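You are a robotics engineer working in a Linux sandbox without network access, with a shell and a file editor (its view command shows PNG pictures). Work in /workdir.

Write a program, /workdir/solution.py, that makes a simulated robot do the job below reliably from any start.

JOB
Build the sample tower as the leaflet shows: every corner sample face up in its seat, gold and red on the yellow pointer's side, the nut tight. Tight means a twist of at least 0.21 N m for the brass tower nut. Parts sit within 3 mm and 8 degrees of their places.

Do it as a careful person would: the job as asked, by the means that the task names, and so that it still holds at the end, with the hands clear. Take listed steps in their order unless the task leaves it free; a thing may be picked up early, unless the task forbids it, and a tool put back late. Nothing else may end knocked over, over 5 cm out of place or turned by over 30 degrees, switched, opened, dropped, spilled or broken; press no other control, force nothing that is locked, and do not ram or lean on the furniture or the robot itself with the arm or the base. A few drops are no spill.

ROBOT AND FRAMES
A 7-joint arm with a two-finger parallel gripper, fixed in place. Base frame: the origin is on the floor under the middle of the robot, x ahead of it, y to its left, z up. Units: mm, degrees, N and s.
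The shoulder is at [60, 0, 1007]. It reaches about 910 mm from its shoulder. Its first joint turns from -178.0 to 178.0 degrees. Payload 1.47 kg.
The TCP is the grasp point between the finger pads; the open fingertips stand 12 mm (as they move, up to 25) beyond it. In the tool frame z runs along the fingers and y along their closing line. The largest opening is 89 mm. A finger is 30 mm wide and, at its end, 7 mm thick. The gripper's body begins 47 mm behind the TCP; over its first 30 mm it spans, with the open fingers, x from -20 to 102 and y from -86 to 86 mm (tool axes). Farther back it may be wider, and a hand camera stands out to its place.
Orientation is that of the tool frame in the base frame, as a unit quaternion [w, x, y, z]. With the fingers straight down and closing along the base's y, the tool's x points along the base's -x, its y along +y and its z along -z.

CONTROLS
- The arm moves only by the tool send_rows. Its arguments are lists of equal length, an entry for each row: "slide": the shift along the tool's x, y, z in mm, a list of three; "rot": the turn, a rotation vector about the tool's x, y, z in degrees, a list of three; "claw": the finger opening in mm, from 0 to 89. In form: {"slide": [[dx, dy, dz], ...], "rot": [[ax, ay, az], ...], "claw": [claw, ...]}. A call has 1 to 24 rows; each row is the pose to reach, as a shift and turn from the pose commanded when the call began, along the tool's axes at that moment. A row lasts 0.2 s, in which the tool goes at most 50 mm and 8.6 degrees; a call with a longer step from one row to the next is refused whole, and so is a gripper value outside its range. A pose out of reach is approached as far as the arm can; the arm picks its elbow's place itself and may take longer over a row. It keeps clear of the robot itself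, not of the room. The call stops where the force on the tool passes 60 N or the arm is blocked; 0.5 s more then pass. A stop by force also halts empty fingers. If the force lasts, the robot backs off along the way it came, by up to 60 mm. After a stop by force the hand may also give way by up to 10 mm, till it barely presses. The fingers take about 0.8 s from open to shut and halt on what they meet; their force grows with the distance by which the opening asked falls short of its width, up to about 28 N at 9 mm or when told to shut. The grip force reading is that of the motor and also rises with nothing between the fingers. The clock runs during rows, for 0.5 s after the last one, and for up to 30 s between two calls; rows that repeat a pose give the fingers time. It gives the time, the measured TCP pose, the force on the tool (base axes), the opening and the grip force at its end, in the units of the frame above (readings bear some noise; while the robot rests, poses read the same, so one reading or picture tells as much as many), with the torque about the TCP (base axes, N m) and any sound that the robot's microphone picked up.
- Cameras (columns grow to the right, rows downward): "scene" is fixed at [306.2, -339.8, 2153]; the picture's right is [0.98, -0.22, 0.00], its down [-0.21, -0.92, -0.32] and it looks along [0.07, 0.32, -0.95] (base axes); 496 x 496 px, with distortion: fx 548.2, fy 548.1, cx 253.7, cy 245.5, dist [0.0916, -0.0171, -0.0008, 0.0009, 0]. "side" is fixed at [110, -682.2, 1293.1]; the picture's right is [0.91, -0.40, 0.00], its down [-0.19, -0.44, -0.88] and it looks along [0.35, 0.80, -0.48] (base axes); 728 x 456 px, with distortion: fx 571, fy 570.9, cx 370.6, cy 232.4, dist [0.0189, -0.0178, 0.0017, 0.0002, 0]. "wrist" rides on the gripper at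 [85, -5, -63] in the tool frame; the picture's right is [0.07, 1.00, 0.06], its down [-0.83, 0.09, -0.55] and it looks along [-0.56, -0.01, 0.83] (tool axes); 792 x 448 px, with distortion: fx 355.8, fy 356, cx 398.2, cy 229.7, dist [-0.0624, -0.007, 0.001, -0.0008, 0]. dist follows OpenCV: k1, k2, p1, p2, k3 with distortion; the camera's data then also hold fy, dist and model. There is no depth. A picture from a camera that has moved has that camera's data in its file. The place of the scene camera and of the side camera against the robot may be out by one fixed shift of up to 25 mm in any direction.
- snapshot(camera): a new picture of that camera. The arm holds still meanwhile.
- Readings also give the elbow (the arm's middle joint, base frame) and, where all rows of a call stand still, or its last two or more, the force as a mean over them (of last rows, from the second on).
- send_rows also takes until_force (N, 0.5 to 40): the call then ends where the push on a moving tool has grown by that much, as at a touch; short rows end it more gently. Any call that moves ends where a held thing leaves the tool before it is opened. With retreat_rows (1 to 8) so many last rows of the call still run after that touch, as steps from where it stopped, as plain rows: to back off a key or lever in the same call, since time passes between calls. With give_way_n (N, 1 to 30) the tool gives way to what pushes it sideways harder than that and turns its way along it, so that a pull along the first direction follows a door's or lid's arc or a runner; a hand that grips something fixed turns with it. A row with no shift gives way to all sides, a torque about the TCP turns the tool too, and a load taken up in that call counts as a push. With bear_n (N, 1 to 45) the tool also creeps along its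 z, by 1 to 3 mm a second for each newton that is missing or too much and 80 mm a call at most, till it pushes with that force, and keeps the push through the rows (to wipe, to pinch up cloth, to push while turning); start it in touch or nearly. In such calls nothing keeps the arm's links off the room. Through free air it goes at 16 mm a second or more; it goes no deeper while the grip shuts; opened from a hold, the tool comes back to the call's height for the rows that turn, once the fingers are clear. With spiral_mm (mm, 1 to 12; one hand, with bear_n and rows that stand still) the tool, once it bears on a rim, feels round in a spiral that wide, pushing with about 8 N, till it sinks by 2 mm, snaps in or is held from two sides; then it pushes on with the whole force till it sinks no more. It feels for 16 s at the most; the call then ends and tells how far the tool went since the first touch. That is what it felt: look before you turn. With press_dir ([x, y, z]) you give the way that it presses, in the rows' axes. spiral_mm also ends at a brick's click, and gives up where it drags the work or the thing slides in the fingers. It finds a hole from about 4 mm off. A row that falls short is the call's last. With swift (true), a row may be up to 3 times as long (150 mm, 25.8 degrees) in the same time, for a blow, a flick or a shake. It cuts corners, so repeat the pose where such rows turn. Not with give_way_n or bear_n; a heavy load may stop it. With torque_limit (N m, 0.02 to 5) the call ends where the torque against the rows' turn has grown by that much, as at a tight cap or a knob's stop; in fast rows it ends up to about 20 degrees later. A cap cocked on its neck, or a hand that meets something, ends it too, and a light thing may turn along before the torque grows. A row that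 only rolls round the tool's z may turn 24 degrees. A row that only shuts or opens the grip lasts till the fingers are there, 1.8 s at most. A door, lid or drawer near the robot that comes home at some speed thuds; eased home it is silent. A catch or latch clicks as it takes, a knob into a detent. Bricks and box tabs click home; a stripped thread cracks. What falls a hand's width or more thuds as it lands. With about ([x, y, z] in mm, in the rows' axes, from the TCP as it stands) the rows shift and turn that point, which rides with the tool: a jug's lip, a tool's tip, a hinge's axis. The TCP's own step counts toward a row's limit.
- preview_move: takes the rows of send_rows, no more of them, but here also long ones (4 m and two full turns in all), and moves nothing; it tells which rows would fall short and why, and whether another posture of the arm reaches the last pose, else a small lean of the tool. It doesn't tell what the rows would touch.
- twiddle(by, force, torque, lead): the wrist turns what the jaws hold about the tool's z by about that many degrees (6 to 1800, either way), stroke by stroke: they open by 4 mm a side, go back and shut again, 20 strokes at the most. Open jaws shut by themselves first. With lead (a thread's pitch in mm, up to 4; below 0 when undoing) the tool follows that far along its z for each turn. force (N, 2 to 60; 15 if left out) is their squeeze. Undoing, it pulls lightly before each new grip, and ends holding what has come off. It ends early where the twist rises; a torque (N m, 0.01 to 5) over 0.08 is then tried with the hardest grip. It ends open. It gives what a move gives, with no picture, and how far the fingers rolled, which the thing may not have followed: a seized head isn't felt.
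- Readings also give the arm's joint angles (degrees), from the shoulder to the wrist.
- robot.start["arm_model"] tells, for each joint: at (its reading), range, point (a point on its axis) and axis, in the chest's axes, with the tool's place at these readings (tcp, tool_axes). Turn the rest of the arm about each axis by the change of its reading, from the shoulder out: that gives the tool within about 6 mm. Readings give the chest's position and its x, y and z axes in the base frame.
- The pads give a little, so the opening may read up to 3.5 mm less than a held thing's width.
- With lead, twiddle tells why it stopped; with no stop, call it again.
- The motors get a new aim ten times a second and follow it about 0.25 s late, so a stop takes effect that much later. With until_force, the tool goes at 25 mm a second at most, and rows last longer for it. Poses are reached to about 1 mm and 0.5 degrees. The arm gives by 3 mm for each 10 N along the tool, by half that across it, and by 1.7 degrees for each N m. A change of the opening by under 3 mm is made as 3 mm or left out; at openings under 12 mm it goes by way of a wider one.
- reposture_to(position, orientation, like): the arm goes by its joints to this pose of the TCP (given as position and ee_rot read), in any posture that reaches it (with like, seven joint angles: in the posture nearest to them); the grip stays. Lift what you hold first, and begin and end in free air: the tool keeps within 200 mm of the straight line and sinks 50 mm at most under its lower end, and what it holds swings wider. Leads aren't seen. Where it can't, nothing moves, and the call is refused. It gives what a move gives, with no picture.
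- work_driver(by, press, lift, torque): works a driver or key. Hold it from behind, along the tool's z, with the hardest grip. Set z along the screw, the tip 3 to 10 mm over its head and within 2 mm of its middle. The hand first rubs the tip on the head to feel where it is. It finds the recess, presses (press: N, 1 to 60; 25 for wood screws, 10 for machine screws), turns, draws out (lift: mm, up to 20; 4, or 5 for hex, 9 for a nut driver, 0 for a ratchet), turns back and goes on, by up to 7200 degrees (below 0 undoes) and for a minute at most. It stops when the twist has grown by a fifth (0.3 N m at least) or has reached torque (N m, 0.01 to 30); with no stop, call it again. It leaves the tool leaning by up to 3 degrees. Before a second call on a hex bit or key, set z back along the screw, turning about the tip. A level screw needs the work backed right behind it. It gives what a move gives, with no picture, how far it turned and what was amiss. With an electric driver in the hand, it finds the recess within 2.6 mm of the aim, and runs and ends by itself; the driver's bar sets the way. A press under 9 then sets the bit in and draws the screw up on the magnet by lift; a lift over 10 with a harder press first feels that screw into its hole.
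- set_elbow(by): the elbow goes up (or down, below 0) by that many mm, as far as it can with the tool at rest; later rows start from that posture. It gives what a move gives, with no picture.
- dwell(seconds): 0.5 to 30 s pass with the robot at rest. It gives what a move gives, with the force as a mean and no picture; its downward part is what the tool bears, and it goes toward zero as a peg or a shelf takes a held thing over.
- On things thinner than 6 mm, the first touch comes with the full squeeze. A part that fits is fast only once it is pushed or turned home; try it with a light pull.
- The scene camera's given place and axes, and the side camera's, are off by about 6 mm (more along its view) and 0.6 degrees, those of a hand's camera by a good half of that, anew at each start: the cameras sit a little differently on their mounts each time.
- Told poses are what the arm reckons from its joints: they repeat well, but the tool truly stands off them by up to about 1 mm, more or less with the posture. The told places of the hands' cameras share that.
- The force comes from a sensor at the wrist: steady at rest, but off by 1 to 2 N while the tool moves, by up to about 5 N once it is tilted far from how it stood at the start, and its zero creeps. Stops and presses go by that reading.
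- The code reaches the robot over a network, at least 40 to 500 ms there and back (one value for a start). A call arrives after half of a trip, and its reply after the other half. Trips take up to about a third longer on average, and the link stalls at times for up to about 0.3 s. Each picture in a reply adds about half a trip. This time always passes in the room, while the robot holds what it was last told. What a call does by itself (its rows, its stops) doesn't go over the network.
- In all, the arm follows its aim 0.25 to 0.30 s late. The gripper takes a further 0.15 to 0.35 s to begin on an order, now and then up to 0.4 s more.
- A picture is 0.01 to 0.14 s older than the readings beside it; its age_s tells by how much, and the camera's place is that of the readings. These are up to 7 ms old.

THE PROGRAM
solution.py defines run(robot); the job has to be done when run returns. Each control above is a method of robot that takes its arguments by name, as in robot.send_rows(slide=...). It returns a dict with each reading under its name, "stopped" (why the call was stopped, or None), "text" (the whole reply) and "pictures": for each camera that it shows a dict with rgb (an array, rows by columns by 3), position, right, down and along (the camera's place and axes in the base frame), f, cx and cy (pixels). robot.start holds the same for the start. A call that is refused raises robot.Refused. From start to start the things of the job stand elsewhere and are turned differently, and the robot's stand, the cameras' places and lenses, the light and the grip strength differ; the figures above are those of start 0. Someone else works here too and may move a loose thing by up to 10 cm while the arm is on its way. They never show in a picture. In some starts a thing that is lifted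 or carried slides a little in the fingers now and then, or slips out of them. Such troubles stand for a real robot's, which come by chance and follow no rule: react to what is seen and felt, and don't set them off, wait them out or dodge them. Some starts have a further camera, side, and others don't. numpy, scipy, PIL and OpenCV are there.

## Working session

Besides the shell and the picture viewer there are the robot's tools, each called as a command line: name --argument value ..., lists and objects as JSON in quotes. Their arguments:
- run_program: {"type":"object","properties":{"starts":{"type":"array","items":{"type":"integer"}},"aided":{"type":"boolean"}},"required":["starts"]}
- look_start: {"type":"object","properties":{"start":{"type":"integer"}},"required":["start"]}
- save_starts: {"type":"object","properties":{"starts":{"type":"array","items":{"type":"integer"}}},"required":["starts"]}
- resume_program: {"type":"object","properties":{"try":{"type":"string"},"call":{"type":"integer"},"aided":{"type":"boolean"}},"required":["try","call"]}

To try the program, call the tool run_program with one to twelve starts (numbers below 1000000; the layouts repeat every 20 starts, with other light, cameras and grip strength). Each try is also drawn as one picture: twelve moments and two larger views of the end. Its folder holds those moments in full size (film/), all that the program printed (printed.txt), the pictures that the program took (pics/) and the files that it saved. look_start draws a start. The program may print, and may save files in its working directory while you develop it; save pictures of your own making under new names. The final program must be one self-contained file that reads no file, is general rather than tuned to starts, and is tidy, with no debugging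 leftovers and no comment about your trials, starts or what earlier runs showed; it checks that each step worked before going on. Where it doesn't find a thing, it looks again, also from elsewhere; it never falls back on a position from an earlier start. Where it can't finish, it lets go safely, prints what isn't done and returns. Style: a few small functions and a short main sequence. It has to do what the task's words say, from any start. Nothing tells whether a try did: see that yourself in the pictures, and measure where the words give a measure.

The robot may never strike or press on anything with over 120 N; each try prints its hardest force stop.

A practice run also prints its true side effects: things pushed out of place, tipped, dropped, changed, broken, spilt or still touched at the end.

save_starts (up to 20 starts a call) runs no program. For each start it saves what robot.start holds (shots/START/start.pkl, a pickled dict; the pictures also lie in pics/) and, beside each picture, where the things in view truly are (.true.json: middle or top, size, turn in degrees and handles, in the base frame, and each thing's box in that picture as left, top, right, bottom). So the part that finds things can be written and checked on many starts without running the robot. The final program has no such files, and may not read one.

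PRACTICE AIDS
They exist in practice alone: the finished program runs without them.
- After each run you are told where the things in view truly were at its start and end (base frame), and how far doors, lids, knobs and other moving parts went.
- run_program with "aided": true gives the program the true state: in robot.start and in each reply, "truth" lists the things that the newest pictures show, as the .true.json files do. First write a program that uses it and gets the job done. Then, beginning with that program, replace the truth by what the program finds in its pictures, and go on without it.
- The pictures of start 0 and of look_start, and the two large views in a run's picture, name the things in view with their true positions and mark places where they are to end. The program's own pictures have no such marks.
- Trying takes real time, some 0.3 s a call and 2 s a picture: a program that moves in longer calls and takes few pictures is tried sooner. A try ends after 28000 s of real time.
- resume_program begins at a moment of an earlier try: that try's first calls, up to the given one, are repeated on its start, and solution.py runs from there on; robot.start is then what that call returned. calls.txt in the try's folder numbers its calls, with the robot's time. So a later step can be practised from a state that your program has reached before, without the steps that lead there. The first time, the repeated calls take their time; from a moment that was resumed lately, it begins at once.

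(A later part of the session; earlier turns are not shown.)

```bash
cd /workdir && cat src/e_find.py src/g_plan.py
```

```text
# ---------------------------------------------------------------- finding things

LEAST_SCORE = 0.62


class Thing:
    """A part of some kind at a pose, with a score of how well the pictures bear it out."""

    def __init__(self, kind, pose, score=0.0):
        self.kind, self.pose, self.score = kind, pose, score

    @property
    def middle(self):
        return apply(self.pose, Z * self.kind.height / 2)

    @property
    def points(self):
        return apply(self.pose, self.kind.shape.points)

    @property
    def footprint(self):
        return cv2.convexHull(apply(self.pose, self.kind.blob.corners)[:, :2].astype(np.float32))

    def hides(self, eye, points):
        back = inv(self.pose)
        return self.kind.shape.hides(apply(back, eye), apply(back, points))


def likeliest(things):
    return max(things, key=lambda thing: thing.score)


def ramp(value, zero, one):
    return np.clip((value - zero) / (one - zero), 0, 1)


def disc(radius):
    return cv2.getStructuringElement(cv2.MORPH_ELLIPSE, (2 * int(radius) + 1,) * 2)


def colour_masks(rgb, valid, on_wood):
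    """How much each cell of a top view looks like the table and like each of the kit's colours."""
    hue, sat, val = cv2.split(cv2.cvtColor(rgb, cv2.COLOR_RGB2HSV))

    def tinted(middle, width, least):
        return ramp(np.abs(wrap(hue - middle)), width + 8, width) * ramp(sat, least - 0.06, least + 0.06)

    def against(ground):
        ground = (ground & valid).astype(np.float32)
        return val * (cv2.blur(ground, (61, 61)) + 1e-3) / (cv2.blur(ground * val, (61, 61)) + 0.12)

    def closed(mask, kernel):
        return cv2.morphologyEx(mask, cv2.MORPH_CLOSE, kernel)

    green = ramp(np.log(rgb + 5) @ np.float32([-0.65, 1, -0.35]), 0.09, 0.14) * tinted(140, 50, 0.08)
    warm, rich = closed(tinted(42, 21, 0.28), np.ones((3, 3))), closed(tinted(44, 12, 0.62), disc(2))
    filled = np.where(valid, val, np.median(np.r_[val[valid], 100])).clip(0, 255).astype(np.uint8)
    light = val / np.maximum(cv2.medianBlur(filled, 61), 10)
    white = (ramp(light, 0.55, 0.75) if on_wood else ramp(light, 1.15, 1.4)) * ramp(sat, 0.36, 0.24) * (1 - green)
    gold = np.maximum(rich, ramp(light, 1.15, 1.4) * ramp(sat, 0.42, 0.34) * cv2.dilate(rich, disc(2)))
    dark = ramp(np.maximum(light, against((green < 0.5) & (sat < 0.25))), 0.85, 0.65) * ramp(sat * val, 28, 18)
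    island = np.maximum(closed(1 - green * valid, np.ones((23, 23))), ramp(against(green > 0.5), 0.95, 0.8))
    masks = {"table": green, "red": tinted(0, 14, 0.36), "blue": tinted(218, 18, 0.25), "yellow": tinted(48, 15, 0.35),
             "wood": warm, "bare": warm * (1 - gold), "gold": gold if on_wood else np.maximum(gold, 0.6 * warm),
             "white": white, "brass": np.maximum(warm, white), "black": closed(dark * (1 - 0.7 * green), disc(2)),
             "green": green * island}
    return {name: (mask * valid).astype(np.float32) for name, mask in masks.items()}


def level_grid(corner, count, cell, level):
    xs, ys = np.meshgrid(corner[0] + cell * np.arange(count), corner[1] + cell * np.arange(count))
    return np.stack([xs, ys, np.full(xs.shape, float(level))], -1)


class TopView:
    """A view thrown onto the level plane on which things stand: that of the mats, or of a tier on the tower."""
    CELL = 2.0

    def __init__(self, view, table, level=None):
        self.view, self.table, self.level, self.eye = view, table, level or table.level, view.pose[:3, 3]
        span = max(250, 1.1 * (self.eye[2] - self.level))
        self.corner = self.eye[:2] - span
        grid = level_grid(self.corner, 2 * int(span / self.CELL), self.CELL, self.level)
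        self.valid = (view.shows(grid[::2, ::2]) & table.covers(grid[::2, ::2])).repeat(2, 0).repeat(2, 1)
        self.rgb = view.read(view.pixels(grid)) / table.white
        self.masks = colour_masks(self.rgb, self.valid, level is not None)
        if self.eye[2] - self.level > 350 and level is None:    # too far off to tell gold from wood
            self.masks["gold"] = np.maximum(self.masks["gold"], self.masks["wood"])

    def cells(self, points):
        rays = points - self.eye
        reach = (self.level - self.eye[2]) / np.minimum(rays[..., 2:], -5)
        return (self.eye[:2] + rays[..., :2] * reach - self.corner) / self.CELL

    def places(self, cells):
        return np.concatenate([self.corner + cells * self.CELL, np.full(cells.shape[:-1] + (1,), self.level)], -1)

    def sample(self, image, points):
        return ndimage.map_coordinates(image, np.moveaxis(self.cells(points), -1, 0)[::-1], order=0)

    def stamp(self, shape, pose, origin=(0, 0), size=None):
        """A shape's silhouette in the window of cells that begins at origin."""
        image = np.zeros(size or self.valid.shape, np.float32)
        corners = np.round((self.cells(apply(pose, shape.corners)) - origin) * 16).astype(np.int32)
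        for face in np.split(corners, np.cumsum([len(face) for face in shape.faces])[:-1]):
            cv2.fillPoly(image, [face], 1.0, shift=4)
        return image * np.maximum(1.5 * cv2.blur(image, (3, 3)) - 0.5, 0)

    def uncovered(self, things):
        """The cells in view that these things do not take up."""
        taken = sum((self.stamp(thing.kind.shape, thing.pose) for thing in things), np.zeros(self.valid.shape))
        return (self.valid & (cv2.dilate(taken, disc(1)) == 0)).astype(np.float32)

    def overlap(self, thing, free):
        """How well a thing's silhouette and its colour cover each other, and how much of it is in view."""
        body, mask = self.stamp(thing.kind.blob, thing.pose), self.masks[thing.kind.colour]
        if thing.kind.form == "sample" and tilt(thing.pose) > 45:    # its back and ends are bare wood
            from_behind = apply(inv(thing.pose), self.eye)[2] < 0
            back = self.stamp(thing.kind.blob, thing.pose @ np.diag([1, 1, 0, 1])) * from_behind
            mask = np.maximum(mask * (1 - back), self.masks["bare"])
        rim, mask = cv2.dilate(body, np.ones((7, 7))) - body, mask * free
        seen = np.vdot(body, free)
        return np.vdot(body, mask) / (seen + np.vdot(rim, mask) + 1), seen / (body.sum() + 1)

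    def best_match(self, kind, rest, mask, free, centre, reach):
        """The best place and turn for a kind of thing, resting so, within reach of a cell."""
        attitude, period = rest
        half = int((kind.radius + 1.5 * apply(attitude, kind.blob.corners)[:, 2].max()) / self.CELL) + 4
        window = np.float32([[1, 0, half + reach - centre[0]], [0, 1, half + reach - centre[1]]])
        mask, free = (cv2.warpAffine(image, window, (2 * (half + reach) + 1,) * 2) for image in (mask, free))
        best = Thing(kind, np.eye(4))
        for angle in np.arange(0, max(period, 1), 6 if kind.form == "tier" else 12):
            pose = shift(*self.places(centre)) @ turn(Z * angle) @ attitude
            body = self.stamp(kind.blob, pose, centre - half, (2 * half + 1,) * 2)
            rim = cv2.dilate(body, np.ones((7, 7))) - body
            pairs = (mask, body), (mask, rim), (free, body)
            inside, around, seen = (cv2.matchTemplate(*pair, cv2.TM_CCORR) for pair in pairs)
            _, score, _, at = cv2.minMaxLoc(inside / (around + 0.7 * seen + 0.3 * body.sum()))
            if score > best.score:
                best = Thing(kind, shift(*((np.array(at) - reach) * self.CELL)) @ pose, score)
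        return best

    def proposals(self, family, free, others, tumbled):
        """Rough guesses at things of one colour, from the patches that the other views bear out."""
        def tint(top):
            return np.maximum(top.masks[family[0].colour], top.masks["bare"] * tumbled)

        radii = [kind.radius / self.CELL for kind in family]
        ways = [(kind, rest) for kind in family for k, rest in enumerate(kind.rests)
                if kind.form != "sample" or (k > 0) == tumbled]
        least, mask, found = 0.5 * min(radii) ** 2, tint(self) * free, []
        patches = cv2.morphologyEx((mask > 0.5).astype(np.uint8), cv2.MORPH_OPEN, disc(1 + min(radii) // 20 * 5))
        _, labels, stats, _ = cv2.connectedComponentsWithStats(patches)
        for label, (x, y, w, h, area) in list(enumerate(stats))[1:]:
            if not least < area < 2000 + 6 * max(radii) ** 2:
                continue
            places = self.places(np.argwhere(labels == label)[:, ::-1])
            echo = [(top.sample(tint(top), places).sum(), top.sample(top.valid, places).sum()) for top in others]
            for _ in range(3 * (np.divide(*np.sum(echo, 0)) > 0.3)):
                centre, reach = np.array([x + w // 2, y + h // 2]), max(w, h) // 2
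                guesses = [self.best_match(kind, rest, mask, free, centre, reach) for kind, rest in ways]
                best = likeliest(guesses)
                found += [guess for guess in guesses if guess.score > max(0.45, best.score - 0.1)]
                mask *= 1 - cv2.dilate(self.stamp(best.kind.blob, best.pose), disc(1))
                if best.score < 0.45 or mask[labels == label].sum() < least:
                    break
        return found

    def foot_guess(self, kind):
        """The likeliest round patch that is not table and has a yellow pointer at its rim."""
        inner = FOOT_RADIUS * kind.scale / self.CELL
        ys, xs = np.mgrid[-45:46, -45:46]

        def ring(image, low, high):
            kernel = ((np.hypot(xs, ys) >= low) & (np.hypot(xs, ys) < high)).astype(np.float32)
            return cv2.filter2D(image, -1, kernel / kernel.sum(), borderType=cv2.BORDER_CONSTANT)

        grey = self.valid - np.max([self.masks[colour] for colour in ("table", "red", "blue", "wood")], 0)
        merit = ring(grey, 0, inner - 1) ** 6 * ring(self.masks["table"], inner + 2, inner + 6)
        _, score, _, at = cv2.minMaxLoc(merit * ramp(ring(self.masks["yellow"], inner, inner + 9), 0, 0.02))
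        poses = [shift(*self.places(np.array(at)) - FOOT_RIM * Z) @ turn(Z * angle) for angle in range(360)]
        pointer = [self.sample(self.masks["yellow"], apply(pose, [(66, 0, 12), (74, 0, 12)])).sum() for pose in poses]
        return Thing(kind, poses[ndimage.gaussian_filter1d(pointer, 5, mode="wrap").argmax()], score)


def refit_together(things, views, spread, frame, screens=()):
    """The move that lays things on the views' edges, and the share of their outlines that then fits.

    spread is how far they may be off, in mm and degrees along the frame's axes. Each of several
    views may shift a little against the others, as the arm's reckoning does.
    """
    cameras = [inv(view.pose) @ frame for view in views]
    poses = [inv(frame) @ thing.pose for thing in things]
    slack = 0.4 * (len(views) > 1)

    def place(x):
        move = nudge(x[:6] * spread)
        return [shift(*slack * x[6 + 2 * k:8 + 2 * k]) @ camera @ move @ pose
                for k, camera in enumerate(cameras) for pose in poses]

    pairs = [(view, thing.kind.shape) for view in views for thing in things]
    x, support = fit(pairs, place, 6 + 2 * len(views), screens=screens)
    return frame @ nudge(x[:6] * spread) @ inv(frame), support


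def refit(thing, views, spread, frame=None, screens=()):
    frame = shift(*thing.middle) if frame is None else frame
    move, support = refit_together([thing], views, spread, frame, screens)
    return Thing(thing.kind, move @ thing.pose, support)


def coincide(a, b, share=0.5):
    """Whether two things would take up the same room."""
    if np.linalg.norm((a.middle - b.middle)[:2]) > max(a.kind.radius, b.kind.radius):
        return False
    a, b = a.footprint, b.footprint
    return cv2.intersectConvexConvex(a, b)[0] > share * min(cv2.contourArea(a), cv2.contourArea(b))


def levelled(thing):
    """A thing turned about its middle into the nearest of the attitudes in which it rests."""
    swings = [swing(thing.pose[:3, :3] @ attitude[2, :3], Z) for attitude, _ in thing.kind.rests]
    upright = min(swings, key=np.linalg.norm)
    return Thing(thing.kind, shift(*thing.middle) @ turn(upright) @ shift(*-thing.middle) @ thing.pose)


def hole_seen(kind, pose, view):
    """How plainly a view shows the nut's blind hole where this pose has it; below zero if there is none."""
    if unit(apply(inv(pose), view.pose[:3, 3]))[2] > -0.3:
        return 0
    rings = (apply(pose, np.c_[circle(radius * kind.scale), [0] * 36]) for radius in (2, 9))
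    middle, rim = (np.median(view.read(view.pixels(ring))[:, 1]) for ring in rings)
    return 0.78 - middle / (rim + 1)


def word_seen(kind, pose, view):
    """How much better than by chance the word on the header's side reads in a view, if it has this pose."""
    def strokes(image):
        return ndimage.gaussian_filter(image, 1.0) - ndimage.gaussian_filter(image, (1.0, 7))

    facing = -unit(apply(inv(pose), view.pose[:3, 3]))[1]
    if abs(facing) < 0.2:
        return 0
    word = cv2.putText(np.zeros((90, 420), np.uint8), "SAMPLES", (5, 75), cv2.FONT_HERSHEY_TRIPLEX, 2.5, 255, 4)
    x, y, w, h = cv2.boundingRect(word)
    word = np.pad(cv2.resize(np.float32(word[y:y + h, x:x + w]), (114, 18), interpolation=cv2.INTER_AREA), 2)
    zs, xs = np.mgrid[21:5:-0.5, -31.5:31.5:0.5]
    face = np.stack([xs, np.full_like(xs, -10.35), zs], -1) * kind.scale
    seen = view.read(view.pixels(apply(pose @ turn(Z * 180 * (facing < 0)), face)))[..., 0]
    return max(0, cv2.matchTemplate(strokes(seen), strokes(word), cv2.TM_CCOEFF_NORMED).max() - 0.4)


def right_way_up(thing, views):
    """A nut or header turned over if the views show that it lies so; their outlines do not tell."""
    def evidence(way):
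        return 0.03 * way.pose[2, 2] + sum(mark(way.kind, way.pose, view) for view in views)

    mark = {"nut": hole_seen, "header": word_seen}.get(thing.kind.form)
    over = Thing(thing.kind, thing.pose @ shift(z=thing.kind.height) @ turn(Y * 180), thing.score)
    return max(thing, over, key=evidence) if mark else thing


def confirm(guess, tops, frees, known):
    """Fits a guess to the views that show it best, and scores it by edges and colour together."""
    rays = np.array([top.eye - guess.middle for top in tops])
    worth = np.array([top.overlap(guess, free)[1] for top, free in zip(tops, frees)]) ** 4
    worth *= np.where(unit(rays)[:, 2] > 0.97, 0.7, 1) / np.linalg.norm(rays, axis=1)    # tops glare from right above
    best = [k for k in np.argsort(-worth)[:3] if worth[k] >= 0.1 * worth.max()]
    screens = [thing for thing in known if any(thing.hides(tops[k].eye, guess.points[::5]).any() for k in best)]
    kind, views = guess.kind, [tops[k].view for k in best]
    allowance = 1.15 if kind.colour in ("black", "white") else 1    # gloss and shadows blur these
    doubt = 0.12 * ramp(tops[0].table.off_ground(guess.middle), 80, 160)

    def fitted(start, spread):
        thing = refit(start, views, spread, screens=screens)
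        colour = np.mean([tops[k].overlap(thing, frees[k])[0] for k in best])
        thing.score = (thing.score + allowance * colour) / 2 - doubt
< truncated lines 278-313 >
...tops, frees)) > min(1.5, 0.8 * len(tops))]
    candidates = list(believed) + [confirm(thing, tops, frees, known) for thing in guesses]
    for thing in guesses:
        thing.score = LEAST_SCORE + 0.001    # kept on the map unless something fits better
    for top, free in zip(tops, frees):
        sure, missing = pick_out(candidates, wanted, 0.8)
        free = free * top.uncovered(sure)
        searches = [([kind for kind in dict.fromkeys(missing) if kind.colour == colour], False)
                    for colour in sorted({kind.colour for kind in missing})]
        for family, tumbled in searches + [([lost], True)] * (lost in missing and lost.form == "sample"):
            for guess in top.proposals(family, free, tops, tumbled):
                if not any(old.kind is guess.kind and old.score > guess.score - 0.1
                           and guess.kind.alike(guess.pose, old.pose, 7, 15) for old in guesses):
                    guesses.append(guess)
                    candidates.append(confirm(guess, tops, frees, known))
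    DEBUG[:] = candidates  #D
    return pick_out(candidates, wanted, LEAST_SCORE)[0]


DEBUG = []  #D
def self_calibrate(thing, views):
    """The camera's error on its mount, and a thing's pose and scale, from varied views of that thing."""
    spread, corners = np.r_[4, 4, 5, 0.4, 0.4, 0.4, 5, 5, 8, 0.3, 0.3, 2, 0.04], thing.kind.blob.corners

    def sighting(view):
        frame = shift(*thing.middle) @ turn(swing(Z, view.pose[:3, 3] - thing.middle))
        return refit(refit(thing, [view], (6, 6, 12, 0.5, 0.5, 2), frame), [view], (2, 2, 6, 1, 1, 1), frame)

    def place(x):
        p = x[:13] * spread
        pose = thing.pose @ nudge(p[6:12]) @ np.diag([1 + p[12]] * 3 + [1])
        return [inv(shift(*0.5 * slack) @ view.told @ nudge(p[:6])) @ pose
                for view, slack in zip(views, x[13:].reshape(-1, 3))]

    def misfit(x):
        misses = [2 * seen.score ** 2 * (view.lens(apply(pose, corners)) - view.pixels(apply(seen.pose, corners)))
                  for view, pose, seen in zip(views, place(x), sightings)]
        return np.r_[x, np.ravel(misses)]

    sightings, size = [sighting(view) for view in views], 13 + 3 * len(views)
    x = optimize.least_squares(misfit, np.zeros(size), loss="soft_l1", max_nfev=15).x
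    for _ in range(2):
        x, support = fit([(view, thing.kind.shape) for view in views], place, size, False, start=x)
    p = x[:13] * spread
    return p[:6], Thing(thing.kind, thing.pose @ nudge(p[6:12]), support), thing.kind.scale * (1.001 + p[12])


class Table:
    """The level of the mats, the colour of the light, and where the table's top lies bare."""
    CELL = 12.0

    def __init__(self, views, shoulder):
        def discord(level):
            grid = level_grid(shoulder[:2] + (150, -250), 80, 9.0, level)
            shown = np.array([view.shows(grid) for view in views])[..., None]
            colours = np.array([view.read(view.pixels(grid)) for view in views])
            tints = colours / (colours.sum(-1, keepdims=True) + 30)
            mean = (tints * shown).sum(0) / np.maximum(shown.sum(0), 1)
            return (np.abs(tints - mean) * shown).sum() / np.maximum(shown.sum(0) - 1, 0).sum()

        rough = min(shoulder[2] - np.arange(160, 380, 20), key=discord)
        self.level = min(rough + np.arange(-15, 16, 5), key=discord) - PLATE
        self.shoulder, self.white = shoulder, np.ones(3, np.float32)
        self.grid = level_grid(shoulder[:2] + (-150, -750), 145, self.CELL, 0)
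        self.extent = np.abs(np.linalg.norm((self.grid - shoulder)[..., :2], axis=-1) - 580) < 420
        self.green = self.bare = self.mats = self.lane = self.ground = self.extent

    def covers(self, points, region=None):
        cells = np.moveaxis(points - self.grid[0, 0], -1, 0)[1::-1] / self.CELL
        return ndimage.map_coordinates(self.extent if region is None else region, cells, order=0)

    def off_ground(self, point):
        """How far a point is from the part of the table where the kit lay."""
        return np.linalg.norm((self.grid[self.ground] - point)[:, :2], axis=1).min()

    def hull(self, points):
        cells = np.round((points[:, :2] - self.grid[0, 0, :2]) / self.CELL).astype(np.int32)
        return cv2.fillConvexPoly(np.zeros(self.extent.shape, np.uint8), cv2.convexHull(cells), 1) > 0

    def learn(self, views, tiers):
        """Takes the level and the grey of the mat from the tiers, then maps the green top."""
        self.level = np.median([tier.pose[2, 3] for tier in tiers])
        mat = np.vstack([apply(t.pose, t.kind.blob.points * (1, 1, 0) * (1 + 16 / t.kind.radius)) for t in tiers])
        colours = np.vstack([view.read(view.pixels(mat))[view.shows(mat)] for view in views]) + 1
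        tints = colours / colours.mean(1, keepdims=True)
        self.white = np.median(tints[tints[:, 1] < np.percentile(tints[:, 1], 70)], 0)
        tops, grid = [TopView(view, self) for view in views], self.grid + Z * self.level
        self.green = sum(top.sample(top.masks["table"] - 0.6 * top.valid, grid) for top in tops) > 0
        labels, _ = ndimage.label(ndimage.binary_opening(self.green))
        self.bare = (labels > 0) & (np.bincount(labels.ravel())[labels] > 40)
        corners = cv2.boxPoints(cv2.minAreaRect(self.grid[self.bare][:, :2].astype(np.float32)))
        self.extent &= ndimage.binary_dilation(self.hull(corners) | self.hull(mat))

    def learn_mats(self, groups, foot):
        """Maps the mats on which these groups of parts lie, and the level ground round the foot."""
        clouds = [np.vstack([thing.points for thing in group]) for group in groups if group]
        self.ground = self.hull(np.vstack(clouds + [foot.points]))
        self.mats = ndimage.binary_fill_holes(np.any([self.hull(cloud) for cloud in clouds], 0) & ~self.green)
        self.lane = ndimage.binary_erosion(ndimage.binary_closing(self.green | self.hull(foot.points), disc(2)))

    def flat_spots(self, radius, bare_level):
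        """Points on the mats and the bare top where a thing of this radius can lie flat."""
        room = [ndimage.distance_transform_edt(region)[::2, ::2] * self.CELL for region in (self.mats, self.bare)]
        grid = self.grid[::2, ::2]
        on_mats, on_top = grid[room[0] > min(radius, 30) + 25], grid[room[1] > radius + 25]
        return np.r_[on_mats + Z * self.level, on_top + Z * bare_level]

    def clutter(self, tops, things):
        """Points on the leaflet and on whatever else hides the table outside the kit's ground."""
        ground = self.hull(np.vstack([thing.points[:, :2] for thing in things] + [circle(150) + self.shoulder[:2]]))
        cloud = np.stack([self.grid + Z * (self.level + height) for height in np.arange(0, 290, self.CELL)])
        solid = np.broadcast_to(self.extent & ~self.bare & ~ground, cloud.shape[:-1]).copy()
        for top in tops:
            solid &= top.sample(cv2.erode(top.masks["table"], disc(3)), cloud) < 0.8
        solid[0] = ndimage.binary_opening(solid[0], disc(3))
        solid = np.cumprod(solid, 0) > 0
        return cloud[solid & solid[5] & ~ndimage.binary_erosion(solid, border_value=1)]


# ---------------------------------------------------------------- choosing grasps

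# the hand's leans against a part on the tower; 35 lets the rod pass the gripper
LEANS = {"sleeve": [35], "tier": [35], "sample": [0], "header": [0, -20, 20], "nut": [0]}
REGRASP_LEANS = [quarter + lean for quarter in range(0, 360, 90) for lean in (0, 25, 40, 50, 65)]

# hold is the hand in the part's frame; way lists its shifts from there: one before the grip, the others after it
Grasp = collections.namedtuple("Grasp", "cost start hold width way goal", defaults=[None] * 5)


def hand_boxes(opening):
    """Fingers, body, cable box, camera and wrist."""
    return np.array(finger_boxes(opening) + [
        ((-22, -52, -77), (22, 52, -47)), ((-36, -52, -150), (36, 52, -77)), ((-56, -21, -128), (0, 21, -89)),
        ((0, -26, -125), (102, 26, -70)), ((0, -26, -125), (115, 26, -84)), ((-55, -55, -300), (55, 55, -150))])


def clearance(hand, boxes, points):
    """The least distance from the points to the boxes that ride on the hand; below zero inside."""
    local = apply(inv(hand), points)
    local = local[((local > boxes[:, 0].min(0) - 30) & (local < boxes[:, 1].max(0) + 30)).all(1), None]
    out = np.maximum(boxes[:, 0] - local, local - boxes[:, 1])
    return (np.linalg.norm(out.clip(0), axis=-1) + out.max(-1).clip(None, 0)).min(initial=30.0)


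def lowest(hand, boxes):
    return hand[2, 3] + (boxes * hand[2, :3]).min(1).sum(1).min()


def grips(kind):
    """Where a part can be held: (frame between the pads, its y along their closing line; width; cost)."""
    if kind.form == "sample":
        length, width, _ = np.array(SAMPLES[kind.size]) * kind.scale
        side, inner = (length - width) / 2, length / 2 - width - 18.5
        ways = [(shift(inner, side, 8.5), 0, width, 1.5), (shift(side, inner, 8.5), 90, width, 1.5),
                (shift(0, side, 8.5), 270, length, 0), (shift(side, 0, 8.5), 180, length, 0)]
    else:
        heights, width, step = {"tier": ([16], 2 * HUB, 90), "header": ([17], 20.7, 180),
                                "sleeve": ([12.5, 17], 24.6, 15), "nut": ([8], 29.6, 15)}[kind.form]
        ways = [(shift(z=height * kind.scale), angle, width * kind.scale, cost)
                for cost, height in enumerate(heights) for angle in range(0, 180, step)]
    if kind.form == "sleeve":
        ways.append((shift(z=kind.height / 2) @ turn(Y * -90), 90, kind.height, 0))
    if kind.form == "header":
        ways.append((shift(z=kind.height / 2), 90, 68 * kind.scale, 2))
    flips = {0: 0, 180: 1.2 * (kind.form == "sample")}    # a sample shows best with its free leg toward the camera
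    return [(frame @ turn(Z * (angle + flip)), width, cost + flips[flip])
            for frame, angle, width, cost in ways for flip in flips]


def deepest(aims, floors, width):
    """The shift from the pads' aim to the TCP that takes a part deepest, the fingertips above the floors."""
    def depth(aside):
        return min([9] + [(aim[2, 3] - floor - 16 * abs(aim[2, 0]) - aside * aim[2, 0]) / -aim[2, 2]
                          for aim, floor in zip(aims, floors)])

    aside = max((0, 3, -3, 6, -6, 8, -8), key=lambda aside: depth(aside) - 0.055 * aside ** 2)
    return shift(-aside, 0, depth(aside) - fingertip(width)), depth(aside)


class Planner:
    """Rates poses of the hand among obstacles; the lower the cost the better."""

    def __init__(self, bench, without=None):
        self.arm, self.obstacles, self.clutter = bench.arm, bench.obstacles(without), bench.clutter
        self.level, self.roofs, self.known = bench.table.level, bench.tower[2:3], {}

    def room(self, hand, opening):
        boxes = hand_boxes(opening)
        return clearance(hand, boxes, self.obstacles[self.obstacles[:, 2] > lowest(hand, boxes) - 0.8])

    def cost(self, hand, opening):
        key = (hand.round(2) + 0.0).tobytes(), opening
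            self.known[key] = self.rate(hand, opening)

    def rate(self, hand, opening):
        joints = self.arm.posture(hand)
        if joints is None or abs(joints[6]) > 170 or abs(joints[4]) > 110 or joints[5] < 10 or joints[3] < 35:
            return np.inf
        over_rod = self.arm.forearm_room(joints, self.obstacles)
        return (np.interp(self.room(hand, opening), (-20, -2, 0, 2, 6, 15), (200, 30, 5, 1.5, 0.2, 0))
                + np.interp(clearance(hand, hand_boxes(opening), self.clutter), (-50, 0, 15, 30), (40, 4, 0.5, 0))
                + 30 * ramp(over_rod, 108, 70) ** 2 + 2 * ramp(abs(joints[6]), 110, 170) ** 2
                + 2 * ramp(joints[5], 20, 10) + ramp(joints[3], 135, 170) + ramp(joints[3], 50, 35))

    def finger_floor(self, kind, pose):
        """How low the fingertips may go beside a part."""
        bottom = apply(pose, kind.blob.corners)[:, 2].min()
        if kind.form == "tier":
            return pose[2, 3] + PLATE * kind.scale + 1.8
        return bottom + (FENCE_TOP * kind.scale + 1 if kind.form == "sample" and bottom > self.level + 25 else 2.5)

    def outward(self, part):
        """The level shift that brings a part out from under the tower's lowest tier, or None."""
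        for roof in self.roofs:
            away, box = unit((part.middle - roof.middle) * (1, 1, 0)), roof.kind.box - [Z * 30, Z * 10]
            for distance in range(0, 100, 10):
                if clearance(roof.pose, box, part.points + distance * away) > 8:
                    return distance * away if distance else None
        return None

    def takes(self, part, goal, leans):
        """The ways to pick a part up, with these leans of the hand, that can leave it in the goal's attitude."""
        kind, slant, found = part.kind, 0.1 + np.radians(apart(part.pose, levelled(part).pose)[1]), []
        outward = self.outward(part)
        floors = {max(self.finger_floor(kind, part.pose), least) for least in (0, self.level)}
        hover = 7 * (kind.form in ("nut", "header"))    # these are too low to be set right down when turned
        goal_floor = self.finger_floor(kind, goal) - hover
        for twin, (frame, width, cost), lean, floor in itertools.product(kind.twins, grips(kind), leans, floors):
            start, aim = part.pose @ twin, frame @ turn(Y * lean) @ FINGERS_DOWN
            aims = start @ aim, goal @ aim
            if all(at[2, 2] < -0.5 and at[2, 0] > -0.69 and abs(at[2, 1]) < slant for at in aims):
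                back, depth = deepest(aims, (floor, goal_floor), width)
                if depth > -2 and clearance(aim @ back, hand_boxes(width + 2), kind.blob.points) > 0:
                    slope = aims[0][:3, 2] / aims[0][2, 2]
                    way = [38 * Z] * 2 if outward is None else [38 * slope, 11 * slope, 11 * slope + outward]
                    cost += 8 * ramp(depth, 2, -2) + 0.3 * (lean != leans[0])
                    cost += self.passage(aims[0] @ back, width + 6, way)
                    found.append(Grasp(cost, start, aim @ back, width, way))
        return sorted((take for take in found if take.cost < 40), key=lambda take: take.cost)

    def passage(self, hand, opening, way):
        return max(self.cost(shift(*step) @ hand, opening) for step in [0 * Z] + way)

    def best(self, takes, goals, drop):
        """The best of these ways to bring a part down on one of the goals from so far above it."""
        best = Grasp(np.inf)
        for take, goal in itertools.product(takes, goals):
            if take.cost < best.cost:
                roll = self.arm.polar(goal @ take.hold)[3] - self.arm.polar(take.start @ take.hold)[3]
                cost = take.cost + self.passage(goal @ take.hold, take.width + 4, [drop * Z]) + 0.002 * abs(roll)
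                best = take._replace(cost=cost, goal=goal) if cost < best.cost else best
        return best
```

```bash
cd /workdir && cat src/c_parts.py; cat dev/t1.py dev/t14.py dev/show.py dev/resume.py; ls runs/055_start1101 runs/055_start1113
```

```text
# ---------------------------------------------------------------- the kit (sizes before scaling)

STACK_STEP = 22.8                      # height of a sleeve, and of a tier with its hub
PLATE, FENCE_TOP, HUB = 5.7, 4.6, 12.3
FOOT_RADIUS, FOOT_RIM, FOOT_TOP, ROD_SHOULDER, ROD_TOP = 66.5, 10.0, 16.7, 179.5, 189.8
HEADER_HEIGHT, NUT_HEIGHT, PITCH = 26.5, 14.4, 1.5
TIGHT = 0.21                           # N m
SIZES = ("large", "medium", "small")
# a tier's half side, fence length and stop corner; a sample's leg length, width and height
TIERS = {"large": (81.4, 44.4, 58.45), "medium": (66.2, 36.4, 46.95), "small": (51.9, 28.4, 36.5)}
SAMPLES = {"large": (68.6, 22.6, 17.0), "medium": (55.2, 18.9, 16.0), "small": (41.9, 15.1, 15.1)}
SEAT_TURNS = {"white": 180, "blue": 90, "red": 0, "gold": 270}     # from the corner left of the pointer
FLOORS = [["sleeve", f"{size} tier"] + [f"{size} {colour} sample" for colour in SEAT_TURNS] for size in SIZES]
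STEPS = sum(FLOORS, []) + ["header", "nut"]
OTHER_RESTS = {"sleeve": [Y * 90], "header": [X * 90, X * 180], "nut": [X * 90, X * 180],
               "sample": [X * -90, Y * 90, X * 180]}


def tier_lofts(half, fence_length, block):
    fence = mitre([(0, 0), (2.6, 0), (2.6, 3.0), (1.8, 4.2), (-0.2, FENCE_TOP)], half, fence_length)[0]
    stop = [np.c_[rectangle(block - 13.25, block - cut, block - 13.25, block - cut), [z] * 4]
            for cut, z in ((0, 0), (0, 2.5), (1.25, FENCE_TOP))]
    seats = [([apply(shift(z=PLATE) @ turn(Z * angle), ring) for ring in rings], False)
             for angle in SEAT_TURNS.values() for rings in (fence, stop)]
    return [prism(square(half), 0, PLATE), prism(square(HUB), PLATE, STACK_STEP),
            prism(square(5.0), 0, STACK_STEP, hole=True)] + seats


def sample_lofts(length, w, h):
    moulding = [(0, 0), (w - 3.8, 0), (w - 3.8, 5.4), (w, 5.4), (w, 0.71 * h), (0.82 * w, 0.86 * h),
                (0.5 * w, 0.83 * h), (0.27 * w, 0.98 * h), (0.1 * w, h), (0, 0.89 * h)]
    return [mitre(moulding, length / 2, length)]


def foot_lofts():
    """The foot, its pointer along x, the square rod and the stud."""
    return [prism(circle(FOOT_RADIUS, 72), 0, FOOT_RIM), prism(np.array([(59, -14.7), (95.5, 0), (59, 14.7)]), 0, 12.3),
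            prism(square(4.75), FOOT_TOP, ROD_SHOULDER), prism(circle(3.4, 16), ROD_SHOULDER, ROD_TOP)]


class Kind:
    """A kind of part: its form, colour, size class, and the turn after which it looks the same."""

    def __init__(self, form, colour, period, lofts, scale, size=None):
        self.form, self.colour, self.period, self.scale, self.size = form, colour, period, scale, size
        self.name = " ".join(word for word in (size, colour if form == "sample" else None, form) if word)
        lofts = [([ring * scale for ring in rings], hole) for rings, hole in lofts]
        self.shape, self.blob = Shape(lofts, 3.0 if form in ("tier", "foot") else 2.0), Shape(lofts[:1])
        self.height = self.shape.corners[:, 2].max()
        self.box = np.array([(self.blob.corners.min(0), self.blob.corners.max(0))])
        self.radius = np.linalg.norm(self.blob.corners[:, :2], axis=1).max()
        self.rests = [(np.eye(4), period)] + [(self.laid(turn(way)), 360) for way in OTHER_RESTS.get(form, ())]
        self.twins = [np.eye(4)] + [shift(z=self.height) @ turn(X * 180)] * (form == "sleeve")

    def laid(self, attitude):
        corners = apply(attitude, self.blob.corners)
        return shift(*-(corners.min(0) + corners.max(0))[:2] / 2, -corners[:, 2].min()) @ attitude

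    def alike(self, a, b, distance, angle):
        """Whether two poses of this kind of part are much the same, allowing for its symmetry."""
        change, middle = inv(a) @ b, Z * self.height / 2
        lean = min(tilt(change), 180 - tilt(change)) if self.form == "sleeve" else tilt(change)
        twist = abs(wrap(bearing(change[:2, 0]), self.period)) if self.period else 0
        return np.linalg.norm(apply(change, middle) - middle) < distance and max(lean, twist) < angle


def make_kit(scale):
    nut = [np.c_[circle(r), [z] * 36] for r, z in ((14.8, 0), (14.8, 12.8), (13.8, NUT_HEIGHT))]
    sleeve = [prism(circle(12.3), 0, STACK_STEP), prism(circle(6.95), 0, STACK_STEP, hole=True)]
    header = [prism(rectangle(-34, 34, -10.35, 10.35), 0, HEADER_HEIGHT), prism(square(5), 0, HEADER_HEIGHT, hole=True)]
    kinds = [Kind("foot", "slate", 0, foot_lofts(), scale), Kind("sleeve", "black", 0, sleeve, scale),
             Kind("header", "green", 180, header, scale), Kind("nut", "brass", 0, [(nut, False)], scale)]
    for size in SIZES:
        kinds.append(Kind("tier", "wood", 90, tier_lofts(*TIERS[size]), scale, size))
        kinds += [Kind("sample", colour, 360, sample_lofts(*SAMPLES[size]), scale, size) for colour in SEAT_TURNS]
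    return {kind.name: kind for kind in kinds}


exec(open('/workdir/dev/show.py').read().split('if __name__')[0])
exec(open('/workdir/dev/t9.py').read().split("\nif __name__")[0])
def tower_at(b,run,k):
    L,kit=load(run); tr=open(f'runs/{run}/trace.txt').read().split('\n'); T=[]
    for i,l in enumerate(tr):
        if 'CHECK' in l and int(l.split('#')[1].split()[0])<k and not(tr[i+1].startswith((' @','! not in'))):
            t=L[int(l.split('#')[1].split()[0])][2][0]; T.append(Thing(b.kit[t.kind.name],t.pose))
    b.tower=b.tower[:1]+T
def chain(b,part,verbose=True):
    kind=part.kind; out=[]; ledge=b.ledge; loose=b.loose; b.loose=[t for t in loose if t.kind is not kind]+[part]
    for _ in range(5):
        t0=time.time(); pl=Planner(b,part); g=plan(b,pl,part); d=plan_regrasp(b,pl,part) if g.cost>7 else Grasp(np.inf)
        ok=g.cost<min(d.cost+4,30); w=g if ok else d
        out.append('%s t%.0f c%.0f'%('go' if ok else 're',tilt(part.pose),w.cost)+(' w%.0f l%.0f'%(w.width,180-tilt(w.start@w.hold))+'U'*(len(w.way)>2) if w.cost<1e3 else '')+' %.0fs'%(time.time()-t0))
        if ok or d.cost>45: break
        b.loose.remove(part); part=Thing(kind,d.goal,.8); b.loose.append(part); b.ledge=b.ledge[:0]
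    b.ledge,b.loose=ledge,loose
    return ok,out
if __name__=='__main__':
  for run,ks,p in(('022_start18',(160,161),(357,62,750)),('022_start8',(213,244),(600,75,750)),('022_start8',(213,218),(600,75,750)),('022_start2',(138,139),(517,133,757))):
    b=bench_at(run,ks,0); tower_at(b,run,ks[0]); kind=b.needed[0]; b.loose=[t for t in b.loose if t.kind is not kind]; p=np.array(p,float)
    b.inspect(p,kind); b.look_from=lambda P:P
    print([ (b.arm.polar(q)[3:].round(), (q@b.arm.mount)[:3,3].round()) for q in Bench.views_of(b,p)])
    for part in [t for t in b.loose if t.kind is kind]: print(kind.name,part.pose[:3,3],part.score,chain(b,part))
exec(open('dev/common.py').read())
import functools
@functools.cache
def picmap(run):
    calls=[int(l.split()[0]) for l in open(f'runs/{run}/calls.txt') if 'snapshot' in l]
    pics=sorted(glob.glob(f'runs/{run}/pics/*_wrist.png'),key=lambda p:int(p.split('/')[-1].split('_')[0]))
    n=len(open(f'runs/{run}/calls.txt').readlines()); own=int(open(f'runs/{run}/texts.txt').readlines()[-1].split()[0])
    own+=next(k for k,l in enumerate(open(f'runs/{run}/calls.txt').readlines()[::-1]) if 'snapshot' not in l)
    return dict(zip([c-n+own for c in calls[::-1]],pics[::-1]))
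class Lazy(View):
    def rgb(s): return cv2.imread(picmap(s.run)[s.call])[:,:,::-1].astype(np.float32)
def load(run):
    L,s=pickle.load(open(f'runs/{run}/log.pkl','rb')); kit=make_kit(s); out=[]
    for tag,d,th in L:
        v=Lazy.__new__(Lazy); v.__dict__.update(d); v.run=run
        if v.rgb is None: del v.__dict__['rgb']
        else: v.rgb=v.rgb.astype(np.float32)
        out.append((tag,v,[Thing(kit[n],P) for n,P in th]))
    return out,kit
def table(run):
    t=Table.__new__(Table); t.__dict__.update(pickle.load(open(f'runs/{run}/table.pkl','rb')))
    if not hasattr(t,'ground'): t.ground=t.hull(t.grid[t.mats])
    return t
if __name__=='__main__':
    ims=[]
    for a in sys.argv[1:]:
        if '_' in a: L,kit=load(a); continue
        tag,v,th=L[int(a.rstrip('cn'))]; im=sq(draw(v,screens_of(th) if a[-1]!='n' else [],crop=a.endswith('c')),560); cv2.putText(im,f'{a} {tag}',(5,18),0,.6,(0,0,255),2); ims.append(im)
    if ims: mont(ims,min(3,len(ims)),'v/a.png')
    else: print(' '.join(f'{i}:{t}' for i,(t,_,_) in enumerate(L)))
# usage: resume.py RUN view_idx n_parts [lostx losty] -> dev/extra.py (bench state before logged view idx)
exec(open('/workdir/dev/t14.py').read().split("\nif __name__")[0])
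import base64,zlib
run,k,n=sys.argv[1],int(sys.argv[2]),int(sys.argv[3]); L,kit=load(run)
ki=max(i for i in range(k+1) if L[i][0]=='inspect'); b=bench_at(run,(ki,),0); b.tower=[[th for g,v,th in L[:k] if g=='tower'][-1][0]]; tower_at(b,run,k)
sv=[(v,th) for g,v,th in L if g=='survey']; tops=b.tops([v for v,_ in sv]); foot=max((t.foot_guess(kit['foot']) for t in tops),key=lambda g:g.score)
clutter=b.table.clutter(tops,sv[0][1]+[foot]); m=b.table.mats; b.table.learn_mats([sv[0][1]],foot); b.table.mats=m
need=[k.name for k in b.needed]; loose=[t for t in b.loose if t.kind.name in need and not(len(sys.argv)>4 and t.kind.name==need[0])]
S=dict(table=b.table.__dict__,err=sv[0][0].mount_error,scale=kit['foot'].scale,clutter=clutter,tower=[(t.kind.name,t.pose) for t in b.tower],loose=[(t.kind.name,t.pose) for t in loose],
       lost=[np.array([*map(float,sys.argv[4:6]),b.table.level])] if len(sys.argv)>4 else [])
print(len(b.tower),need[:2],len(loose))
open('dev/extra.py','w').write(f'''
import base64,zlib
def _run(robot):
    S=pickle.loads(zlib.decompress(base64.b64decode({base64.b64encode(zlib.compress(pickle.dumps(S)))!r})))
    b=STATE['bench']=Bench(robot); b.table=Table.__new__(Table); b.table.__dict__.update(S['table']); b.arm.mount_error[:]=S['err']; b.scale=S['scale']; b.kit=make_kit(b.scale)
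    b.clutter=S['clutter']; b.tower=[Thing(b.kit[n],P) for n,P in S['tower']]; b.loose=[Thing(b.kit[n],P,.8) for n,P in S['loose']]; b.lost_at=S['lost']
    b.stand_back(); b.measure_tower()
    try:
        for _ in range({n}): add(b,b.needed[0])
    except Trouble as t: print('Stopped',t)
    b.stand_back(); print('The end',len(b.tower),b.tight)
''')
runs/055_start1101:
calls.txt
film
film.png
log.pkl
pics
printed.txt
solution.py
table.pkl
texts.txt
trace.txt

runs/055_start1113:
calls.txt
film
film.png
log.pkl
pics
printed.txt
solution.py
table.pkl
texts.txt
trace.txt
```

```bash
cd /workdir && sed -n 274,316p src/e_find.py; cat dev/t9.py | head -30; grep -n '^!\|^ @\|Stopped' runs/055_start1101/trace.txt | cut -c1-200 | head -60
```

```text
    def fitted(start, spread):
        thing = refit(start, views, spread, screens=screens)
        colour = np.mean([tops[k].overlap(thing, frees[k])[0] for k in best])
        thing.score = (thing.score + allowance * colour) / 2 - doubt
        return right_way_up(thing, views)

    flat = fitted(levelled(guess), (3, 3, 4, 0, 0, 4))
    if len(best) < 2 or not 0.45 < flat.score < 0.88:
        return flat
    flat = likeliest([flat, fitted(levelled(guess), (1, 1, 0.5, 0, 0, 3))])    # a wide fit may catch on shadows
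    tipped = fitted(fitted(guess, (3, 3, 4, 9, 9, 5)), (1.5, 1.5, 2, 5, 5, 2))
    if kind.form == "sleeve" and flat.score < 0.75:    # its silhouette tells little of how it lies
        lying = turn(Y * 90) @ shift(z=-kind.height / 2)
        poses = [shift(*tipped.middle) @ turn(Z * angle) @ lying for angle in range(0, 180, 30)]
        flat = likeliest([flat] + [fitted(Thing(kind, pose), (3, 3, 5, 0, 0, 10)) for pose in poses])
        flat = fitted(flat, (2, 2, 3, 0, 0, 6))
    return tipped if tipped.score > flat.score + 0.03 and apart(tipped.pose, levelled(tipped).pose)[1] > 3 else flat


def pick_out(candidates, wanted, least):
    """The candidates that together fill the list of wanted kinds best, and the kinds left over."""
    sites = {}
    for thing in sorted((thing for thing in candidates if thing.score > least), key=lambda thing: -thing.score):
        site = next((other for other in sites if coincide(thing, other)), thing)
        sites.setdefault(site, {}).setdefault(thing.kind, thing)
    offers = [[site.get(kind) for kind in wanted] for site in sites.values()]
    gains = [[thing.score - least if thing else 0 for thing in row] for row in offers]
    gains = np.reshape(gains, (len(offers), len(wanted)))
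    chosen = {k: offers[row][k] for row, k in zip(*optimize.linear_sum_assignment(-gains)) if offers[row][k]}
    return list(chosen.values()), [kind for k, kind in enumerate(wanted) if k not in chosen]


def find_things(tops, wanted, known=(), believed=(), lost=None):
    """Things of the wanted kinds beside the known ones.

    Those believed to be in view are tried first. A lost sample is sought on its other faces too.
    """
    frees = [top.uncovered(known) for top in tops]
    guesses = [thing for thing in believed
               if sum(top.overlap(thing, free)[1] for top, free in zip(tops, frees)) > min(1.5, 0.8 * len(tops))]
    candidates = list(believed) + [confirm(thing, tops, frees, known) for thing in guesses]
    for thing in guesses:
        thing.score = LEAST_SCORE + 0.001    # kept on the map unless something fits better
exec(open('/workdir/dev/t1.py').read())
exec(open('dev/t_plan.py').read().split('if __name')[0].split('\n',1)[1])
say=print; keep=lambda *a:''
def bench_at(run,ks,n_done):
    L,kit=load(run); b=fake_bench(int(run.split('start')[1])%20); b.kit=kit; b.table=table(run)
    b.tower=[[th for g,v,th in L[:ks[0]] if g=='tower'][-1][0]]+[th[0] for g,v,th in L[:ks[0]] if g=='check'][:n_done]
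    b.loose=[Thing(t.kind,t.pose,.8) for t in L[ks[0]][2]]; b.views_of=lambda *a:[L[k][1] for k in ks]
    return b
if __name__=='__main__':
  print([int(np.linalg.norm((fake_bench(i).tower[0].pose[:2,3]-(60,0)))) for i in range(20)])
  for run,ks,n,p in(('017_start4',(135,136),12,(320,645,760)),('017_start15',(168,169),14,(618,92,754))):
    b=bench_at(run,ks,n); kind=b.needed[0]; b.loose=[t for t in b.loose if t.kind.name!='small gold sample']; b.inspect(np.array(p,float),kind); part=[t for t in b.loose if t.kind is kind][0]
    for _ in range(3):
        t0=time.time(); pl=Planner(b,part); g=plan(b,pl,part)
        print(kind.name,part.pose[:3,3],'tilt %.0f direct %.1f'%(tilt(part.pose),g.cost))
        if g.cost<7: break
        d=plan_regrasp(b,pl,part); print('  %.0fs'%(time.time()-t0),d.cost,d.width,split(d.start@d.hold),split(d.goal@d.hold),d.hold[:3,3])
        b.loose.remove(part); part=Thing(kind,d.goal,.8); b.loose.append(part); b.ledge=b.ledge[:0]
11:! 147.00 sleeve : the arm did not get where it should (stopped in row 13: the held thing [393. 351. 973.] 0.00 @72
14: @80
24:! 234.60 sleeve : the arm did not get where it should (stopped in row 12: the held thing [ 367.  315. 1012.] 0.00 @108
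27: @116
55:! not there large white sample [656.1 443.7 755.5] @174
78:! slid large blue sample [-0.3  0.4 -0.8 -0.1  6.5 -0.2] 0.85 71.60 #71 @219
81:! slid large blue sample [-0.   0.3 -0.5  0.1  6.8 -0.1] 0.89 71.60 #73 @221
108:! slid large gold sample [ 0.4  0.7  0.8 -0.3  3.6  1.2] 0.86 71.60 #91 @275
120:! tower aside [130.   0.   0.] 9.00 10 @295
126:! regrasp sleeve 90.00 90.00 [210.  474.  760.8] [ 0.  0. 38.] @315
131:! 746.50 sleeve : the arm did not get where it should (stopped in row 9: the held thing  [233. 466. 818.] 0.00 @322
134: @330
183:! slid medium blue sample [-0.3  0.7 -0.1 -0.4  5.  -0. ] 0.98 57.60 #140 @426
186:! slid medium blue sample [-0.2  0.5  0.2 -0.3  4.5  0. ] 0.83 57.60 #142 @428
224:! not there sleeve [124.2 428.2 762.8] @523
225:! overview for sleeve @523
227:! not there sleeve [181.1 127.1 760.4] @558
232:! overview for sleeve @585
234:! not there sleeve [135.5 347.5 761.3] @618
238:! not there sleeve [214.1 -59.6 761.7] @640
241:! not there sleeve [579.8  89.  764. ] @654
244:! 1500.40 sleeve : the sleeve was not found [495. 297. 869.] 88.70 @660
247: @671
249:! overview for sleeve @676
251:! not there sleeve [177.  124.2 760.5] @708
256:! overview for sleeve @739
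258:! not there sleeve [ 227.7 -195.2  761.3] @769
263:! not there sleeve [579.7  88.9 764.5] @798
266:! 1835.80 sleeve : the sleeve was not found [494. 297. 868.] 88.70 @804
269: @812
271:! overview for sleeve @817
273:! not there sleeve [185.5 107.4 760.7] @845
277:! not there sleeve [192.9 118.1 761.1] @874
279:! not there sleeve [159.8 192.7 751. ] @881
282:! overview for sleeve @895
284:! not there sleeve [146.7 257.7 762.6] @919
288:! 2145.00 sleeve : the arm did not come down where it should (None) [213. -17. 916.] 88.70 @940
291: @951
293:! 2193.70 sleeve : the arm did not come down where it should (None) [208. -20. 915.] 88.70 @966
295:! again back_off @969
297:! again back_off @972
298:Stopped: the arm did not get where it should (None)
```

```bash
cd /workdir && tail -60 runs/055_start1101/trace.txt | cut -c1-220; cat runs/055_start1101/printed.txt | tail -12 | cut -c1-200
```

```text
 inspect [579.8  89.  764. ] 8 / 8 #190 @654
! not there sleeve [579.8  89.  764. ] @654
 inspect [508.1 283.  749.9] 7 / 8 #192 @660
Trouble with the sleeve: the sleeve was not found
! 1500.40 sleeve : the sleeve was not found [495. 297. 869.] 88.70 @660
  tower [ 0.1 -0.1 -0.1  0.   0.   0.1] 0.86 0.87 #194 @671
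  CHECK [ 0.4  0.1 -3.6 -0.5  0.2  0. ] 0.49 0.68 #195 @671
 @671
 inspect [563.4 165.  860.5] 7 / 8 #197 @676
! overview for sleeve @676
 inspect [177.  124.2 760.5] 8 / 8 #199 @708
! not there sleeve [177.  124.2 760.5] @708
 inspect [563.3 135.4 840.6] 7 / 8 #201 @714
 inspect [433.6 176.2 749.8] 7 / 8 #203 @724
 inspect [618.4  47.7 749.8] 7 / 8 #205 @734
 inspect [637.3 272.1 749.8] 7 / 8 #207 @739
! overview for sleeve @739
 inspect [ 227.7 -195.2  761.3] 8 / 8 #209 @769
! not there sleeve [ 227.7 -195.2  761.3] @769
 inspect [563.3 195.4 840.6] 7 / 8 #211 @775
 inspect [488.9  58.6 749.8] 7 / 8 #213 @782
 inspect [692.6 154.4 749.8] 8 / 8 #215 @789
 inspect [579.7  88.9 764.5] 8 / 8 #217 @798
! not there sleeve [579.7  88.9 764.5] @798
 inspect [507.7 282.9 749.8] 7 / 8 #219 @804
Trouble with the sleeve: the sleeve was not found
! 1835.80 sleeve : the sleeve was not found [494. 297. 868.] 88.70 @804
  tower [ 0.1  0.1  0.3  0.   0.  -0.2] 0.86 0.87 #221 @812
  CHECK [-0.2  0.2 -3.4 -0.2 -0.4 -0. ] 0.41 0.68 #222 @812
 @812
 inspect [563.2 165.5 861.1] 7 / 8 #224 @817
! overview for sleeve @817
 inspect [185.5 107.4 760.7] 8 / 8 #226 @845
! not there sleeve [185.5 107.4 760.7] @845
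 inspect [563.3 135.3 840.9] 7 / 8 #228 @853
 inspect [433.6 176.5 750.1] 8 / 8 #230 @864
 inspect [192.9 118.1 761.1] 8 / 8 #232 @874
! not there sleeve [192.9 118.1 761.1] @874
 inspect [159.8 192.7 751. ] 8 / 8 #234 @881
! not there sleeve [159.8 192.7 751. ] @881
 inspect [618.   47.4 750.1] 7 / 8 #236 @890
 inspect [637.7 271.7 750.1] 7 / 8 #238 @895
! overview for sleeve @895
 inspect [146.7 257.7 762.6] 8 / 8 #240 @919
! not there sleeve [146.7 257.7 762.6] @919
 inspect [563.3 195.3 840.9] 7 / 8 #242 @928
 inspect [488.5  58.7 750.1] 8 / 8 #244 @935
Trouble with the sleeve: the arm did not come down where it should (None)
! 2145.00 sleeve : the arm did not come down where it should (None) [213. -17. 916.] 88.70 @940
  tower [-0.1 -0.3 -0.1  0.   0.   0. ] 0.86 0.83 #246 @951
  CHECK [ 0.3  0.2 -3.4 -0.6  0.3  0. ] 0.47 0.68 #247 @951
 @951
Trouble with the sleeve: the arm did not come down where it should (None)
! 2193.70 sleeve : the arm did not come down where it should (None) [208. -20. 915.] 88.70 @966
Once more: the arm did not get where it should (None)
! again back_off @969
Once more: the arm did not get where it should (None)
! again back_off @972
Stopped: the arm did not get where it should (None)
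Not done: sleeve, small tier, small white sample, small blue sample, small red sample, small gold sample, header, nut, tightening the nut
! 147.00 sleeve : the arm did not get where it should (stopped in row 13: the held thing [393. 351. 973.] 0.00 @72
! 234.60 sleeve : the arm did not get where it should (stopped in row 12: the held thing [ 367.  315. 1012.] 0.00 @108
! not there large white sample [656.1 443.7 755.5] @174
! tower aside [130.   0.   0.] 9.00 10 @295
! regrasp sleeve 90.00 90.00 [210.  474.  760.8] [ 0.  0. 38.] @315
! 746.50 sleeve : the arm did not get where it should (stopped in row 9: the held thing  [233. 466. 818.] 0.00 @322
! not there sleeve [124.2 428.2 762.8] @523
! overview for sleeve @523
Stopped: the arm did not get where it should (None)
Not done: sleeve, small tier, small white sample, small blue sample, small red sample, small gold sample, header, nut, tightening 
wall 1507 cpu 185
```

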